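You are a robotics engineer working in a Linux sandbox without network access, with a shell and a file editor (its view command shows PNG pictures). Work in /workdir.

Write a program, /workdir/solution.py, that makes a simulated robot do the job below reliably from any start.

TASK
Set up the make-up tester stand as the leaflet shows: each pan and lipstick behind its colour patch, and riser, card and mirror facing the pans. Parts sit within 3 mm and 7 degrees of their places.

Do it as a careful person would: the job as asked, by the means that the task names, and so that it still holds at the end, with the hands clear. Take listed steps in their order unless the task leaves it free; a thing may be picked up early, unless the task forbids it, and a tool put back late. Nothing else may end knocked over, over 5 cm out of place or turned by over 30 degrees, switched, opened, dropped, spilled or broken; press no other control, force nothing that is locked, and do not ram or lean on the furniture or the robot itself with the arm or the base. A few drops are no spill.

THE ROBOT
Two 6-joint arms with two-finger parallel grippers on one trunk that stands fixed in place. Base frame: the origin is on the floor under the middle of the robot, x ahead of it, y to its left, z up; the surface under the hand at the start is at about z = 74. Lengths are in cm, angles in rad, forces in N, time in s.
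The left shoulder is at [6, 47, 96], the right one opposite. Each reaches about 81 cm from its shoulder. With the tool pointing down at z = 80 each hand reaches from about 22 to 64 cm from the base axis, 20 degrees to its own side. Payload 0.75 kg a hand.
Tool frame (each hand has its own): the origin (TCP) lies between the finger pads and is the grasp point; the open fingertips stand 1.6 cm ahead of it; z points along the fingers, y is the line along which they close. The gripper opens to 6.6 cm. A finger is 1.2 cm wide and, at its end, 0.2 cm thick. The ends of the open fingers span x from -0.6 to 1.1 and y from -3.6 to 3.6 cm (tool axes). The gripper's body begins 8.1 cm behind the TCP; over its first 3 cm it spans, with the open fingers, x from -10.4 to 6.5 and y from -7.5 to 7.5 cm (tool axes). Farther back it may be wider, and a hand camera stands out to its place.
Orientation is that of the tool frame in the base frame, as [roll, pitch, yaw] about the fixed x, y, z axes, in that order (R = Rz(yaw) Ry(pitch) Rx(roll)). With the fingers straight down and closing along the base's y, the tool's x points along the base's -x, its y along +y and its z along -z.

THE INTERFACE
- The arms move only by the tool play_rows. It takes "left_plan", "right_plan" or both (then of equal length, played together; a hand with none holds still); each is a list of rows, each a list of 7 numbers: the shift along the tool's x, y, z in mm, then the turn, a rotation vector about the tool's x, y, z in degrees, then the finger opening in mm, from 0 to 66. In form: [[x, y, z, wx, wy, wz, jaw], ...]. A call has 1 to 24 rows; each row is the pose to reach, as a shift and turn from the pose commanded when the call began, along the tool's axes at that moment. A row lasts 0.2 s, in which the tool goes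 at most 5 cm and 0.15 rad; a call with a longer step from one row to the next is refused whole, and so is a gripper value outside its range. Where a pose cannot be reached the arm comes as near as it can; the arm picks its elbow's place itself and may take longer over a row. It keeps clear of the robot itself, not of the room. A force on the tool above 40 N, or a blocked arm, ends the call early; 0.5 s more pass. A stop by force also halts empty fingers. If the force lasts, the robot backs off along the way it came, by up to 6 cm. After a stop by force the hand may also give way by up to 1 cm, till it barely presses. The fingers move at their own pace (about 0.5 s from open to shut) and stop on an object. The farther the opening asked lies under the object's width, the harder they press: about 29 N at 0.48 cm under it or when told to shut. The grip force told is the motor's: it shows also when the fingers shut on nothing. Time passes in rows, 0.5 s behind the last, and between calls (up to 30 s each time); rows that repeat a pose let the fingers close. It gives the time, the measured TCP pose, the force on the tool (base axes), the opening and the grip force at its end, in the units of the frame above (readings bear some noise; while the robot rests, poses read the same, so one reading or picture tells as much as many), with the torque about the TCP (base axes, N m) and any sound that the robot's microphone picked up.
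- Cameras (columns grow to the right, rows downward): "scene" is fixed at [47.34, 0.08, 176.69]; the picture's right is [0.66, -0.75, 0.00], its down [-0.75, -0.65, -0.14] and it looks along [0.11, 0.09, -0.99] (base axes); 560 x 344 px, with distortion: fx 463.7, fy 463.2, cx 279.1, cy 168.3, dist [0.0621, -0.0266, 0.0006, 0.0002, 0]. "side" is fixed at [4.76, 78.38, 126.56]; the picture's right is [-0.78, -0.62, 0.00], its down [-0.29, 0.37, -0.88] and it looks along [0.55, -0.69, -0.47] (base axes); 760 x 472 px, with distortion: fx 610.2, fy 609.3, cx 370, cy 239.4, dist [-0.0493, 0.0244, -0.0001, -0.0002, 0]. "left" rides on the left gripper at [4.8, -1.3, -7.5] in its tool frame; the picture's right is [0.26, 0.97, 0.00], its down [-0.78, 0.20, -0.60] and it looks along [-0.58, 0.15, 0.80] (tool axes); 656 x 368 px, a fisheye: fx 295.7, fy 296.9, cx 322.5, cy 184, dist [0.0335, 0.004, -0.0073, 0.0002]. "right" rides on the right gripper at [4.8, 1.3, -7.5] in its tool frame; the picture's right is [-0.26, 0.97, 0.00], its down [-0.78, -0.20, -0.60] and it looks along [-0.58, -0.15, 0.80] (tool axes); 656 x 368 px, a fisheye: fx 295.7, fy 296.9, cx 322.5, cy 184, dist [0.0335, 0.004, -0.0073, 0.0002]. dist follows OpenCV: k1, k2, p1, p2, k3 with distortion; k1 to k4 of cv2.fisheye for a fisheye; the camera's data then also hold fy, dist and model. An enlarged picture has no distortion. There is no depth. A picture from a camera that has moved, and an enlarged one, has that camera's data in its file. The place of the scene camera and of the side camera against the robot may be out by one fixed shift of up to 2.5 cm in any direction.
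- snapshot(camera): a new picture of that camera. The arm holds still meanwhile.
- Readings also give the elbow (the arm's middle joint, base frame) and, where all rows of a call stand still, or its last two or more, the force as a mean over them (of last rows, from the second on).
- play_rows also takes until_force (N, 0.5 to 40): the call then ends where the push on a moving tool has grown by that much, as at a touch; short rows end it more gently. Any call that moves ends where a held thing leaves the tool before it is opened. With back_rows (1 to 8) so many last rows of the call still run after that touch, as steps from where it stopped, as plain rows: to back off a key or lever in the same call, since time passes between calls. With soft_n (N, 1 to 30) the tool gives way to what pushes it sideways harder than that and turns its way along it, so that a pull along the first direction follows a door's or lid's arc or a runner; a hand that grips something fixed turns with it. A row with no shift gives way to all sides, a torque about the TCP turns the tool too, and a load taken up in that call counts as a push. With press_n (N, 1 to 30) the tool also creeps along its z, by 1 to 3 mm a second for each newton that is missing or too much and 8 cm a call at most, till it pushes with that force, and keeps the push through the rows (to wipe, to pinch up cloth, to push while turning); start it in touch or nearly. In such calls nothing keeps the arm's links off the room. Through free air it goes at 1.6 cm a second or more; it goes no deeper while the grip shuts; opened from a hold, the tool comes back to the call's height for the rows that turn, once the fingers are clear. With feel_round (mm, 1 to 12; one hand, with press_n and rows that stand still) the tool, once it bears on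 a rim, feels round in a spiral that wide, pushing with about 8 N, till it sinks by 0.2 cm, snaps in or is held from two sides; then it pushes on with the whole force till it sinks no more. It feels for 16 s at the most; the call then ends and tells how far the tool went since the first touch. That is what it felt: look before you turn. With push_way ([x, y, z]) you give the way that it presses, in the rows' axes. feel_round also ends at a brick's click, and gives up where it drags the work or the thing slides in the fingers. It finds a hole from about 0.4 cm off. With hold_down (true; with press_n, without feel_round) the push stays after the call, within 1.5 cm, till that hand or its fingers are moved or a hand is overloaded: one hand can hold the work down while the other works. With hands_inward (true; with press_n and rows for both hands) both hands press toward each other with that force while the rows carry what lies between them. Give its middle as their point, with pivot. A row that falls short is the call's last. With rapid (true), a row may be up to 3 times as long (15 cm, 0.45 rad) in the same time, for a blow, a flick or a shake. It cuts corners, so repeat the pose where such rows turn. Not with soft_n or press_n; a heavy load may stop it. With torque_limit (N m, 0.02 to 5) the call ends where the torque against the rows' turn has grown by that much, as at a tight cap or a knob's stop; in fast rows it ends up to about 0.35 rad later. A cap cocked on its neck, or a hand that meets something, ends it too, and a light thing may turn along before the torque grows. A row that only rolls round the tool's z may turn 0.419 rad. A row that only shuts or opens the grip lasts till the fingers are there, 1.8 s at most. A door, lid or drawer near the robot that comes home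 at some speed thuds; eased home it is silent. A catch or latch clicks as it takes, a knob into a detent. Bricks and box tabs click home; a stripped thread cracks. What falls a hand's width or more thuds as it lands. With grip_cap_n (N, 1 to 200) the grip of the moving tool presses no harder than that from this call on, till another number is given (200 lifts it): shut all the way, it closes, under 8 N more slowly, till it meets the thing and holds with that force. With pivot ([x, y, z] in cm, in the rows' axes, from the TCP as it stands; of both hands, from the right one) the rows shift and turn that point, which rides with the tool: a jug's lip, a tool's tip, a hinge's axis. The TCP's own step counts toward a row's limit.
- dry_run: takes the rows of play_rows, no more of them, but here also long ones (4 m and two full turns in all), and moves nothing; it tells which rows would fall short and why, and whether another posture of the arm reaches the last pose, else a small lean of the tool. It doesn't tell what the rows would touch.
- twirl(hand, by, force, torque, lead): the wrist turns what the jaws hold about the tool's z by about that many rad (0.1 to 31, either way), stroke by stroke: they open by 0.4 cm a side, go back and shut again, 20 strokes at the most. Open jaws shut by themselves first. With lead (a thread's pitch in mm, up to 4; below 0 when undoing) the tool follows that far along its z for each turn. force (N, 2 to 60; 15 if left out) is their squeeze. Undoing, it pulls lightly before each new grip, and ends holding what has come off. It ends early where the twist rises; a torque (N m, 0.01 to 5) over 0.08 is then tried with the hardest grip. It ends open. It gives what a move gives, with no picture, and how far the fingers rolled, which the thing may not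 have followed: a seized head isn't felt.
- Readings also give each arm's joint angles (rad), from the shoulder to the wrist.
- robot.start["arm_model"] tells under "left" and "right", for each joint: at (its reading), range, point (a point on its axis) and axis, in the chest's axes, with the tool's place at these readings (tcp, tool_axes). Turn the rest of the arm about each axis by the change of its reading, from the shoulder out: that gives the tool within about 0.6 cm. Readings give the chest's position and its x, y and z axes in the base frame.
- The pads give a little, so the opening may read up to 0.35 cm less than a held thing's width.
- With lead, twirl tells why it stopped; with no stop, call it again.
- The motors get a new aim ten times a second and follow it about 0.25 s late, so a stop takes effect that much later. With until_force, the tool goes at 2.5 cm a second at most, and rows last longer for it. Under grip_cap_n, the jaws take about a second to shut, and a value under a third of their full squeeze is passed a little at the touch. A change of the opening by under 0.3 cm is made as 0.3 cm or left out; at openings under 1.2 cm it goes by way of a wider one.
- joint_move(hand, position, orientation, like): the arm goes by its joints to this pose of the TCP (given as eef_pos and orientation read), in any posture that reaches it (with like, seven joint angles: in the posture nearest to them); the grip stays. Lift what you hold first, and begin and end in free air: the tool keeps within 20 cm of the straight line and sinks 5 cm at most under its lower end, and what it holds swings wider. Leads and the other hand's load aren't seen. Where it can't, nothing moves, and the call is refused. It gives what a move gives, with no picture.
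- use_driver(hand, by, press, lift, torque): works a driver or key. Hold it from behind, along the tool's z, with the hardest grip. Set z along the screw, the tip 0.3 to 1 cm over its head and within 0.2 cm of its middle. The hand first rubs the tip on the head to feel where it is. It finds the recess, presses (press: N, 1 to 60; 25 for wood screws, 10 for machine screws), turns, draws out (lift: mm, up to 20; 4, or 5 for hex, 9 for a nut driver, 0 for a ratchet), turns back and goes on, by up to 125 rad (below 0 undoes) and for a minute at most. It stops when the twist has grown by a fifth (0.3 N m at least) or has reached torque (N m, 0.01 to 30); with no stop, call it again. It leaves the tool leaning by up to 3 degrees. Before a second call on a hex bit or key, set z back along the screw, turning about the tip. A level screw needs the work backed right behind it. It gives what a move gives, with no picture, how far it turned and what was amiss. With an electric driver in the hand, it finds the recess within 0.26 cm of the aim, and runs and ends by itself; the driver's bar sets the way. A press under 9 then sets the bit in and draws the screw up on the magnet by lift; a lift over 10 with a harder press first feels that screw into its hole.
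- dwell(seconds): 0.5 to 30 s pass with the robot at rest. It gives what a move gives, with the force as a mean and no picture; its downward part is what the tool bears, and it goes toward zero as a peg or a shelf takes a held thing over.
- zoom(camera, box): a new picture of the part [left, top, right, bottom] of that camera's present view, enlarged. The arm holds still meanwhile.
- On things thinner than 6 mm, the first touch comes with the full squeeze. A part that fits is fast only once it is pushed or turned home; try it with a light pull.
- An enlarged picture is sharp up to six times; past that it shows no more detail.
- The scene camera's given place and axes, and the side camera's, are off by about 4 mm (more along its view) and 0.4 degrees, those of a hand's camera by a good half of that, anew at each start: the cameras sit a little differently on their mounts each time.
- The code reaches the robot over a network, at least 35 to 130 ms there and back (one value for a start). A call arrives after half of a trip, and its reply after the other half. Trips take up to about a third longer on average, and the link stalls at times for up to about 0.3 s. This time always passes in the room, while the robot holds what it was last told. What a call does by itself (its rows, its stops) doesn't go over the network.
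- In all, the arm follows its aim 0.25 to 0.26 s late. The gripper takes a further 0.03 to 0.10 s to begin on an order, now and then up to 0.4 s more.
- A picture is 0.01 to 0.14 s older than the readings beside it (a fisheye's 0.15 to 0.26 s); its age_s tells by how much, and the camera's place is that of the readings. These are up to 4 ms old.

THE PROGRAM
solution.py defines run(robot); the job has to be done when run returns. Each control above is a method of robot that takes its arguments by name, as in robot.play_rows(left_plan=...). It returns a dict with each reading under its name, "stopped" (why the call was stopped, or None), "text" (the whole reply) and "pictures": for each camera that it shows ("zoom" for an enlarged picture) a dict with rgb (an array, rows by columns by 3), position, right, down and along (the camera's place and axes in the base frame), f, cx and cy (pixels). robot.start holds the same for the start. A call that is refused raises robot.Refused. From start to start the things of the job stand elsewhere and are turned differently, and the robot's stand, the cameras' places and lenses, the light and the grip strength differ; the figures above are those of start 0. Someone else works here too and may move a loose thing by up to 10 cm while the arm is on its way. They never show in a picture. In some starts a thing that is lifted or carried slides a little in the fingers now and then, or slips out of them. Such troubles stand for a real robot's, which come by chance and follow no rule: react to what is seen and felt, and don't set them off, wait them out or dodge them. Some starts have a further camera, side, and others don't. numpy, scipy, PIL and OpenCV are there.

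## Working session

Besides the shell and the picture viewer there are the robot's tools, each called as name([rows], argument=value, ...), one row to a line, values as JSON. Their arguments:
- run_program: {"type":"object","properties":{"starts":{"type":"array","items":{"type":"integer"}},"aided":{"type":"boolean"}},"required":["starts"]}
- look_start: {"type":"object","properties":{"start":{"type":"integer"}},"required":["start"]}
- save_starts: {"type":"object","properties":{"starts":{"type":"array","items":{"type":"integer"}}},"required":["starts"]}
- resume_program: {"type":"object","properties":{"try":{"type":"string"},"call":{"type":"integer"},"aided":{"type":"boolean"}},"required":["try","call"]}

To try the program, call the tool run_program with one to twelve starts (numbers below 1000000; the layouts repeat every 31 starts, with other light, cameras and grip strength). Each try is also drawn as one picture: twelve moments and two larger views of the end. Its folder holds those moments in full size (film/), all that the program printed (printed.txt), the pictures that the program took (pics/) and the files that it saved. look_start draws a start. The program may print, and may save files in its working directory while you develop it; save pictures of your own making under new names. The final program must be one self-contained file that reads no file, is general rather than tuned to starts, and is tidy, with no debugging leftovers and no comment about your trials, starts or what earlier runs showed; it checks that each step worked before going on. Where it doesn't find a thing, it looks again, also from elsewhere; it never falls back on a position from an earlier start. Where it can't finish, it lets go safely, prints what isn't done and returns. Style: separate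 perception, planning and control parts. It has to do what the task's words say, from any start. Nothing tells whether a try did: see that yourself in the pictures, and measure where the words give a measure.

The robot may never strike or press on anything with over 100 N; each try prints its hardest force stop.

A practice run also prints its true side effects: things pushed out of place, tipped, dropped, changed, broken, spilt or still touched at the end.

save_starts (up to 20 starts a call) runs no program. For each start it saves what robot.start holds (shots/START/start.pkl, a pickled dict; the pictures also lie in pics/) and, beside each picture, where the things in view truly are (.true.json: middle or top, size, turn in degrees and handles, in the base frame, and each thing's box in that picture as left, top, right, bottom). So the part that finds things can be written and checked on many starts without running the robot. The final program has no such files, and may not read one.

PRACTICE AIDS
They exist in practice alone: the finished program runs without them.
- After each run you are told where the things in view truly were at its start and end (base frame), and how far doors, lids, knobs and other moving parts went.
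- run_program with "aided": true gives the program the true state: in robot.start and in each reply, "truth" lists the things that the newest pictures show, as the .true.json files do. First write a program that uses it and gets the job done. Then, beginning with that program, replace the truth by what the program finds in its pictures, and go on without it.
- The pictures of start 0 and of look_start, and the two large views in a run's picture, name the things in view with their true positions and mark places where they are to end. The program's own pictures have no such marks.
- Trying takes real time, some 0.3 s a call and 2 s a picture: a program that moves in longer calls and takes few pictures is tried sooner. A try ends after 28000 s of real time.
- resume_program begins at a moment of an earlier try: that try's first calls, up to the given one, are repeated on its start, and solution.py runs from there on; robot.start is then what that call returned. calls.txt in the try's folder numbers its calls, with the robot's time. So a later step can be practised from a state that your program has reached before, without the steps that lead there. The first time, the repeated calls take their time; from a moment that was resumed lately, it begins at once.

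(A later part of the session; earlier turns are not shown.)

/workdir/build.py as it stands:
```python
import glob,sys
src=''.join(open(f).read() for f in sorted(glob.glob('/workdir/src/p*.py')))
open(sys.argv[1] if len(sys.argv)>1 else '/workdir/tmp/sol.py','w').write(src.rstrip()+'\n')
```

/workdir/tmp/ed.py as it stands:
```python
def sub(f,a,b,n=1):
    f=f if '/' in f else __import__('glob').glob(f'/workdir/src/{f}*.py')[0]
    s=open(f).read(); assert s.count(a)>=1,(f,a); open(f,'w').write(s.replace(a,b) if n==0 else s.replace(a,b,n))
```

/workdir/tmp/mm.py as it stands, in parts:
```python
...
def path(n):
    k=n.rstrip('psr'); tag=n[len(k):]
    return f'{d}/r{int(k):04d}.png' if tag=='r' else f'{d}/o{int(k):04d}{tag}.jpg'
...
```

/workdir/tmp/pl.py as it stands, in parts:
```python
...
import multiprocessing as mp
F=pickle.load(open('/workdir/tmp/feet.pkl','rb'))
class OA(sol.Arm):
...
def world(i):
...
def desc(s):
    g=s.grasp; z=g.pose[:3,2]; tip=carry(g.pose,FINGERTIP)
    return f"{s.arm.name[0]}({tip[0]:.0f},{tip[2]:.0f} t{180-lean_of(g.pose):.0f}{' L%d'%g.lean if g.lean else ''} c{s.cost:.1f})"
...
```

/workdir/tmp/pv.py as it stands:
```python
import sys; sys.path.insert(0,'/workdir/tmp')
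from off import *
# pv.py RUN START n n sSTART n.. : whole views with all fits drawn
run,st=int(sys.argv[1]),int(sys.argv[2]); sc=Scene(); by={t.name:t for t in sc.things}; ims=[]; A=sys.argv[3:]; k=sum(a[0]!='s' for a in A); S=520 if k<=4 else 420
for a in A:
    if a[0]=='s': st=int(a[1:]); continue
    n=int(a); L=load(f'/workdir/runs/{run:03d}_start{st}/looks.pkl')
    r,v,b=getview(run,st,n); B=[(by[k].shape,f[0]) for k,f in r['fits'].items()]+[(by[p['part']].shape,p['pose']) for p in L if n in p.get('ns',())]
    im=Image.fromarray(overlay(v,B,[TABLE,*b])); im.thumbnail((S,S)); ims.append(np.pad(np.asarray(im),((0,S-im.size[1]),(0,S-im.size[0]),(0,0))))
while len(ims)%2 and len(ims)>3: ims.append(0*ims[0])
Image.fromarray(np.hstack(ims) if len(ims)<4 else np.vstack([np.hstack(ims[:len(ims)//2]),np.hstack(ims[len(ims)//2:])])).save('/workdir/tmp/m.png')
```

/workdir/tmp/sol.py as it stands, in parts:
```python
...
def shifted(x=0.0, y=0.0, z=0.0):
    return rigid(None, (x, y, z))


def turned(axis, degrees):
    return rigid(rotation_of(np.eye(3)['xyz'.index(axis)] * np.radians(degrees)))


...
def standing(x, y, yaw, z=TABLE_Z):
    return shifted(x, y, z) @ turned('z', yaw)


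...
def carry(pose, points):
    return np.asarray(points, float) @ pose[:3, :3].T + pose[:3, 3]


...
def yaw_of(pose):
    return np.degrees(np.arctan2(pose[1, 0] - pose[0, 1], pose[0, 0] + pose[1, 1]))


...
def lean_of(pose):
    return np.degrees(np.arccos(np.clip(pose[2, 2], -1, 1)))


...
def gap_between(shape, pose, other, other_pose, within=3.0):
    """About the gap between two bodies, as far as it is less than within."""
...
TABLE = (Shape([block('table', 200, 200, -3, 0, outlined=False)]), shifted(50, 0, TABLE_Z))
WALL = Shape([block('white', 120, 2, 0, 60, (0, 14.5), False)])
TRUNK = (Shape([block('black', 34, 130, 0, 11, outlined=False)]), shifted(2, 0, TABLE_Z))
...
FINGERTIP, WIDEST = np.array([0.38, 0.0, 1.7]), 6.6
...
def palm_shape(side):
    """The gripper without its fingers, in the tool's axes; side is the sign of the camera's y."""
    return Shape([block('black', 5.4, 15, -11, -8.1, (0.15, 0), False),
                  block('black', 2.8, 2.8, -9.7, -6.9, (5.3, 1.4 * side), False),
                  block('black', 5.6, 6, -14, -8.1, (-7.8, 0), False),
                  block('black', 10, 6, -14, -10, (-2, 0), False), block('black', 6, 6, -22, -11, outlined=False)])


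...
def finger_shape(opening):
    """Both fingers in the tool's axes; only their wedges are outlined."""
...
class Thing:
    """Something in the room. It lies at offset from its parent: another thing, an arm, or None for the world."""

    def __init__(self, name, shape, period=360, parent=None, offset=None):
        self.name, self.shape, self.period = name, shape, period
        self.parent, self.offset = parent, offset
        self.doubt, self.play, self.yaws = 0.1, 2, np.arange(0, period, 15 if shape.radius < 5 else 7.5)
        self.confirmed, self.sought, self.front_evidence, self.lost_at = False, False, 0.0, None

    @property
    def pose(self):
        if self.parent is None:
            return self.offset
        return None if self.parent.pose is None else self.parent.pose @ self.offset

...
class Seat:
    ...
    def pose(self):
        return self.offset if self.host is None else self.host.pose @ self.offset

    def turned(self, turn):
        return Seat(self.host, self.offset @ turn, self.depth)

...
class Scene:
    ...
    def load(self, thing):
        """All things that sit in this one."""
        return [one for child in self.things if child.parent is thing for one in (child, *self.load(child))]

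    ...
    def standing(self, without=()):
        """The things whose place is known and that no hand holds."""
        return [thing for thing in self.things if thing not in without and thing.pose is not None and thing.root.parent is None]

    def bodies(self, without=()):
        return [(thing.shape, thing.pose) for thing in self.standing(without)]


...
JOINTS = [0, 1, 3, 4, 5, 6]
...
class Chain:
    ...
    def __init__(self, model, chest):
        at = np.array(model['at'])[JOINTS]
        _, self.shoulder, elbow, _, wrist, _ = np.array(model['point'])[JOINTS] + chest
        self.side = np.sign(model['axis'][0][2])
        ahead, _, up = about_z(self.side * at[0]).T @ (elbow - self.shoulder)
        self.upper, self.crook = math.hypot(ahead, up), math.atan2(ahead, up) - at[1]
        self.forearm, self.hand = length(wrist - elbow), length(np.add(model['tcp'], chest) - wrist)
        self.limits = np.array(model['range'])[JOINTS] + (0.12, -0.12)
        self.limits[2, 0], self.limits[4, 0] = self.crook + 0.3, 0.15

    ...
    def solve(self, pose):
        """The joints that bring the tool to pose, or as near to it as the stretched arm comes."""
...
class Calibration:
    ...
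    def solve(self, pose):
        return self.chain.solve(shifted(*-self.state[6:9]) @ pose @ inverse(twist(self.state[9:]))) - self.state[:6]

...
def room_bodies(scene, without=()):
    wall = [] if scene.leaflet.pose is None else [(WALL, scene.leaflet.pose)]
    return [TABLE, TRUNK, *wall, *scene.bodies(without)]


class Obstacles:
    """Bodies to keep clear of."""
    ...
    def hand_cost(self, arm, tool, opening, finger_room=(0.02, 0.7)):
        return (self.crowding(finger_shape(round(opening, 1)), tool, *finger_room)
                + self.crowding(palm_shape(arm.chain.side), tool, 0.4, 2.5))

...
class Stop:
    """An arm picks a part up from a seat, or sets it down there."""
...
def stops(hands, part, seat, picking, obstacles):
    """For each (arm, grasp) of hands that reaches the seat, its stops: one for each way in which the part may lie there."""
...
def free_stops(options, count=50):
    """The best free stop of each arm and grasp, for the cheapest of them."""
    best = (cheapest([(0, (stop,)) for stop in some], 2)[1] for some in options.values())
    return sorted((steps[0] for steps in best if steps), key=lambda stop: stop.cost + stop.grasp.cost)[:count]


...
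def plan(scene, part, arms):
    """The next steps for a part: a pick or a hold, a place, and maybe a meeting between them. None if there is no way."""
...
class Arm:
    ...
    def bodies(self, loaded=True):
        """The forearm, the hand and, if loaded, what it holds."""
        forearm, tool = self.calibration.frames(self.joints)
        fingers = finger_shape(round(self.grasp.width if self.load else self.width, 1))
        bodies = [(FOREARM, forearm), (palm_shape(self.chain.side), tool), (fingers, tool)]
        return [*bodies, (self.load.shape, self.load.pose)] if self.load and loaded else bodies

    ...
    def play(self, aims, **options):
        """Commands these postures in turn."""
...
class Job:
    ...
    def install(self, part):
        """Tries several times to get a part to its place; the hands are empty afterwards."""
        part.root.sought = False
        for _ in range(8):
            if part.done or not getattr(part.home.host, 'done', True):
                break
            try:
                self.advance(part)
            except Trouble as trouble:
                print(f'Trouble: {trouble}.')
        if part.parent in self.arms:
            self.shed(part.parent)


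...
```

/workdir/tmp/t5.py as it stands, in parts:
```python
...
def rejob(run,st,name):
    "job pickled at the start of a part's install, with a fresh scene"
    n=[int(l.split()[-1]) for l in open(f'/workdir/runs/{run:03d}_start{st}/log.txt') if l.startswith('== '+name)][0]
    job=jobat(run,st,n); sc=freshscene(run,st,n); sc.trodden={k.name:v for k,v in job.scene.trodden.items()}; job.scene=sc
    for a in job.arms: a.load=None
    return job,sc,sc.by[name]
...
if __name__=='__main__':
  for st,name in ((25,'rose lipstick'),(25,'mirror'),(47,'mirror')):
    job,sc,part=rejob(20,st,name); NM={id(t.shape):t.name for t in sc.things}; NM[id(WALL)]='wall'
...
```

```bash
cd /workdir; cat > tmp/e7.py <<'EOF'
import sys; sys.path.insert(0,'/workdir/tmp')
from ed import sub
sub('p40',"np.array(model['range'])[JOINTS] + (0.12, -0.12)","np.array(model['range'])[JOINTS] + np.outer((0.1, 0.04, 0.1, 0.1, 0.1, 0.1), (1, -1))")
sub('p50',"""    wall = [] if scene.leaflet.pose is None else [(WALL, scene.leaflet.pose)]
    return [TABLE, TRUNK, *wall, *scene.bodies(without)]
""",'''    """All that stands in the way. Parts at their places count as upright, since they give way within their play."""
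    wall = [] if scene.leaflet.pose is None else [(WALL, scene.leaflet.pose)]
    return [TABLE, TRUNK, *wall, *((thing.shape, thing.seated.pose if thing.done else thing.pose) for thing in scene.standing(without))]
''')
sub('p25','''or None for the world."""
''','''or None for the world."""
    done = False
''')
sub('p70',"not getattr(part.home.host, 'done', True)","part.home.host in self.scene.parts and not part.home.host.done")
EOF
python3 tmp/e7.py; python3 build.py; cd tmp; sed -i 's/for a in job.arms: a.load=None/for a in job.arms: a.load=None; a.chain.limits=Chain(job.robot.start["arm_model"][a.name],job.robot.start["chest position"]).limits/' t5.py; cat > t6.py <<'EOF'
from t5 import *
from pl import desc
for st,name in ((47,'mirror'),(25,'rose lipstick'),(25,'mirror')):
    job,sc,part=rejob(20,st,name); t=time.time(); c,steps=plan(sc,part,job.arms); print(st,name,round(c,1),steps and [desc(s) for s in steps[:2]],round(time.time()-t))
ob=Obstacles(room_bodies(sc,[part])); hands=[(a,g) for a in job.arms for g in part.grasps]
P=free_stops(stops(hands,part,part.seat,True,ob),500); Q=free_stops(stops(hands,part,part.home,False,ob),500); print(len(P),len(Q))
d=lambda s:(round(carry(s.grasp.pose,FINGERTIP)[2]),*map(float,s.grasp.pose[:3,2].round(1)))
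for room in ((0.5,2.5),(0.25,2.5)):
  ok=[]
  for g in P:
    for k in Q:
        c=0
        for back in (0,3):
            for a,b in((g,k),(k,g)):
                if c<100: c+=Obstacles([(s,a.grasp.pose) for s in (finger_shape(round(a.grasp.width,1)),palm_shape(a.arm.chain.side))]).hand_cost(b.arm,b.grasp.pose@shifted(z=-back),b.grasp.width+2,room)
        if c<100: ok.append((round(float(c),1),d(g),d(k),P.index(g),Q.index(k)))
  print(len(ok),sorted(ok)[:5])
EOF
python3 t6.py | cut -c1-700
```

```text
47 mirror 3.1 ['r(1,10 t45 c0.0)', 'l(0,6 t63 c0.7)'] 2
25 rose lipstick 100.0 None 8
25 mirror 1.6 ['r(0,5 t42 c0.0)', 'l(0,5 t63 c0.0)'] 1
62 67
466 [(0.0, (4, -0.9, 0.0, -0.5), (11, 0.5, 0.0, -0.9), 27, 48), (0.0, (4, -0.9, 0.0, -0.3), (11, 0.3, 0.0, -1.0), 43, 33), (0.0, (4, -0.9, 0.0, -0.3), (11, 0.3, -0.0, -1.0), 43, 34), (0.0, (4, -0.9, 0.0, -0.3), (11, 0.5, 0.0, -0.9), 43, 48), (0.0, (4, -0.8, 0.0, -0.6), (11, 0.5, 0.0, -0.9), 19, 48)]
679 [(0.0, (4, -0.9, 0.0, -0.5), (11, 0.5, 0.0, -0.9), 27, 48), (0.0, (4, -0.9, 0.0, -0.3), (11, 0.3, 0.0, -1.0), 43, 33), (0.0, (4, -0.9, 0.0, -0.3), (11, 0.3, -0.0, -1.0), 43, 34), (0.0, (4, -0.9, 0.0, -0.3), (11, 0.5, 0.0, -0.9), 43, 48), (0.0, (4, -0.8, 0.0, -0.6), (11, 0.5, 0.0, -0.9), 19, 48)]
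```

```bash
cd /workdir/tmp; awk '/^== mirror/{p=1} /^== big/{p=0} p' ../runs/020_start25/log.txt | grep -v "^  look" | cut -c1-120 | uniq -c | head -14; cat > t6.py <<'EOF'
from t5 import *
import t5
np.set_printoptions(suppress=True,linewidth=150,precision=2)
job,sc,part=rejob(20,25,'rose lipstick'); t5.NM={id(t.shape):t.name for t in sc.things}
ob=Obstacles(room_bodies(sc,[part])); a=job.arms[0]; c=sc.by['card']; print(part.home.pose[:3,3],a.calibration.state[6:9])
for g in part.grasps[6:13]:
    for turn in part.turns:
        s=Stop(a,g,part.home.turned(turn),False,ob); Q=[a.calibration.solve(t) for t in s.tools]
        gp=min(gap_between(finger_shape(2.6),t,c.shape,c.seated.pose) for t in s.tools)
        if gp>-0.25: print(round(180-lean_of(g.pose)),round(yaw_of(turn)),[round(float(a.chain.room(q)),2) for q in Q],Q[0],round(gp,2))
EOF
python3 t6.py | cut -c1-200
```

```text
      1 == mirror call 430
      1 mirror cost 1.66 [('right', 42, 0.0), ('left', 63, 0.0)] 3 0
      1   part [441] 0.75/0.81/85 [ 0.03 -0.04  0.03] [-1.9 -0.3  0.2]
      1   part [443] 0.57/0.26/300 [ 0.19 -0.08  0.63] [-0.3  0.6  0. ]
      1   part [445] 0.65/0.26/282 [-0.01 -0.2   0.2 ] [-1.  -0.2  0.2]
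      1   part [447] 0.59/0.26/268 [-0.    0.01  0.19] [ 0.9  0.4 -0.8]
      1 Trouble: the fingers missed the mirror.
      1 mirror cost 1.9 [('right', 44, 0.0), ('left', 56, 0.0)] 3 0
      1   part [453] 0.45/0.76/64 [-0.2   0.23  0.  ] [-0.5 -0.1 -0.1]
      1   part [455] 0.62/0.26/261 [ 0.14 -0.68 -0.64] [-1.5 -0.3 -0.3]
      1   part [457] 0.64/0.26/191 [ 0.09 -0.12 -0.04] [-0.   0.1  0.1]
      1 Trouble: the fingers missed the mirror.
      1 Trouble: no way was found for the mirror.
      1   found 468  11.8s
[44.23  5.93 76.96] [-2.17 -0.75  0.08]
10 -90 [-0.02, -0.13, -0.3] [0.76 1.16 0.47 0.07 1.64 0.75] 1.64
5 90 [0.28, 0.32, 0.36] [ 0.84  0.9   0.98 -0.14  1.22 -2.28] -0.15
5 -90 [0.13, 0.14, 0.01] [0.78 1.05 0.69 0.01 1.47 0.77] 1.18
0 90 [0.22, 0.26, 0.28] [ 0.81  0.96  0.86 -0.06  1.33 -2.33] 0.63
0 -90 [0.21, 0.25, 0.26] [ 0.8   0.97  0.84 -0.05  1.34  0.8 ] 0.65
5 90 [0.15, 0.18, 0.05] [ 0.79  1.03  0.72 -0.    1.46 -2.37] 1.17
5 -90 [0.27, 0.31, 0.36] [ 0.83  0.91  0.96 -0.12  1.22  0.85] 0.07
10 90 [0.03, -0.06, -0.3] [ 0.77  1.14  0.52  0.06  1.62 -2.39] 1.63
15 90 [-0.3, -0.3, -0.3] [ 0.75  1.31  0.19  0.12  1.84 -2.38] 2.13
20 90 [-0.3, -0.3, -0.3] [ 0.73  1.32  0.19  0.18  1.9  -2.38] 2.59
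```

```bash
cd /workdir; python3 - <<'EOF'
import sys; sys.path.insert(0,'tmp')
from off import *
for m in load('runs/020_start25/moves.pkl'):
    if 440<m['n']<468: print(m['n'],m['arm'][0],m['load'],m['width'],m['ok'],end=' | ')
EOF
python3 tmp/pv.py 20 25 441 443 447 457
```

```text
442 l None 3.8 True | 444 l None 3.8 True | 446 l None 2.81 True | 448 l None 2.81 True | 451 l None 2.81 True | 452 r mirror 0.69 True | 454 l None 3.81 True | 456 l None 2.81 True | 458 l None 2.81 True | 461 l None 2.75 True | 462 r mirror 0.69 True | 463 r mirror 0.69 False | 465 r None 1.48 True | 466 l None 2.75 True | 467 r None 1.48 True | 
```

View /workdir/tmp/m.png

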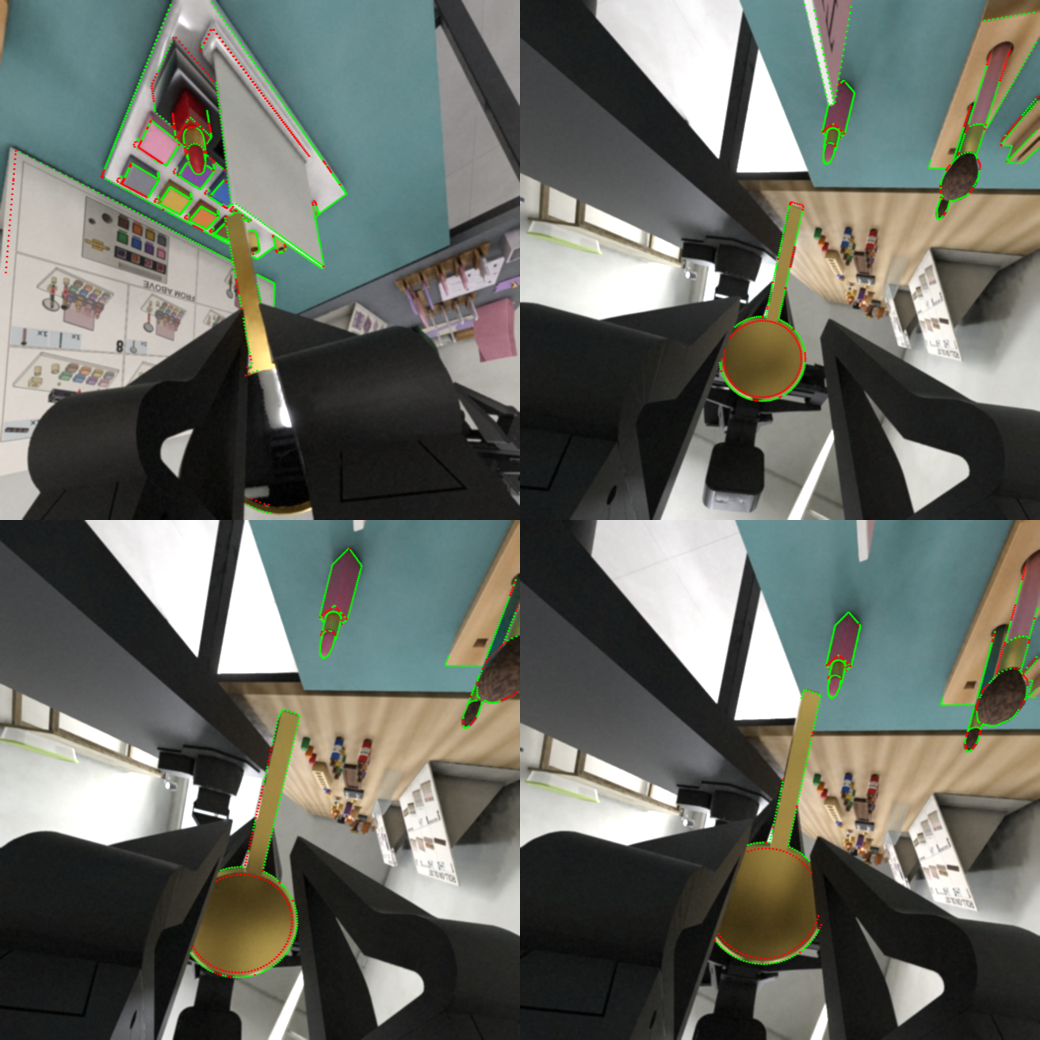

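```bash
cd /workdir && wc -l src/*.py && df -h . | tail -1
```

```text
   41 src/p00_head.py
  221 src/p10_geometry.py
  115 src/p20_parts.py
  220 src/p25_things.py
  293 src/p30_vision.py
  126 src/p35_survey.py
  106 src/p38_look.py
   69 src/p40_kinematics.py
   85 src/p45_calibration.py
  266 src/p50_planning.py
  143 src/p60_control.py
  319 src/p70_job.py
 2004 total
/dev/vda        252G  9.0G   73G  12% /
```

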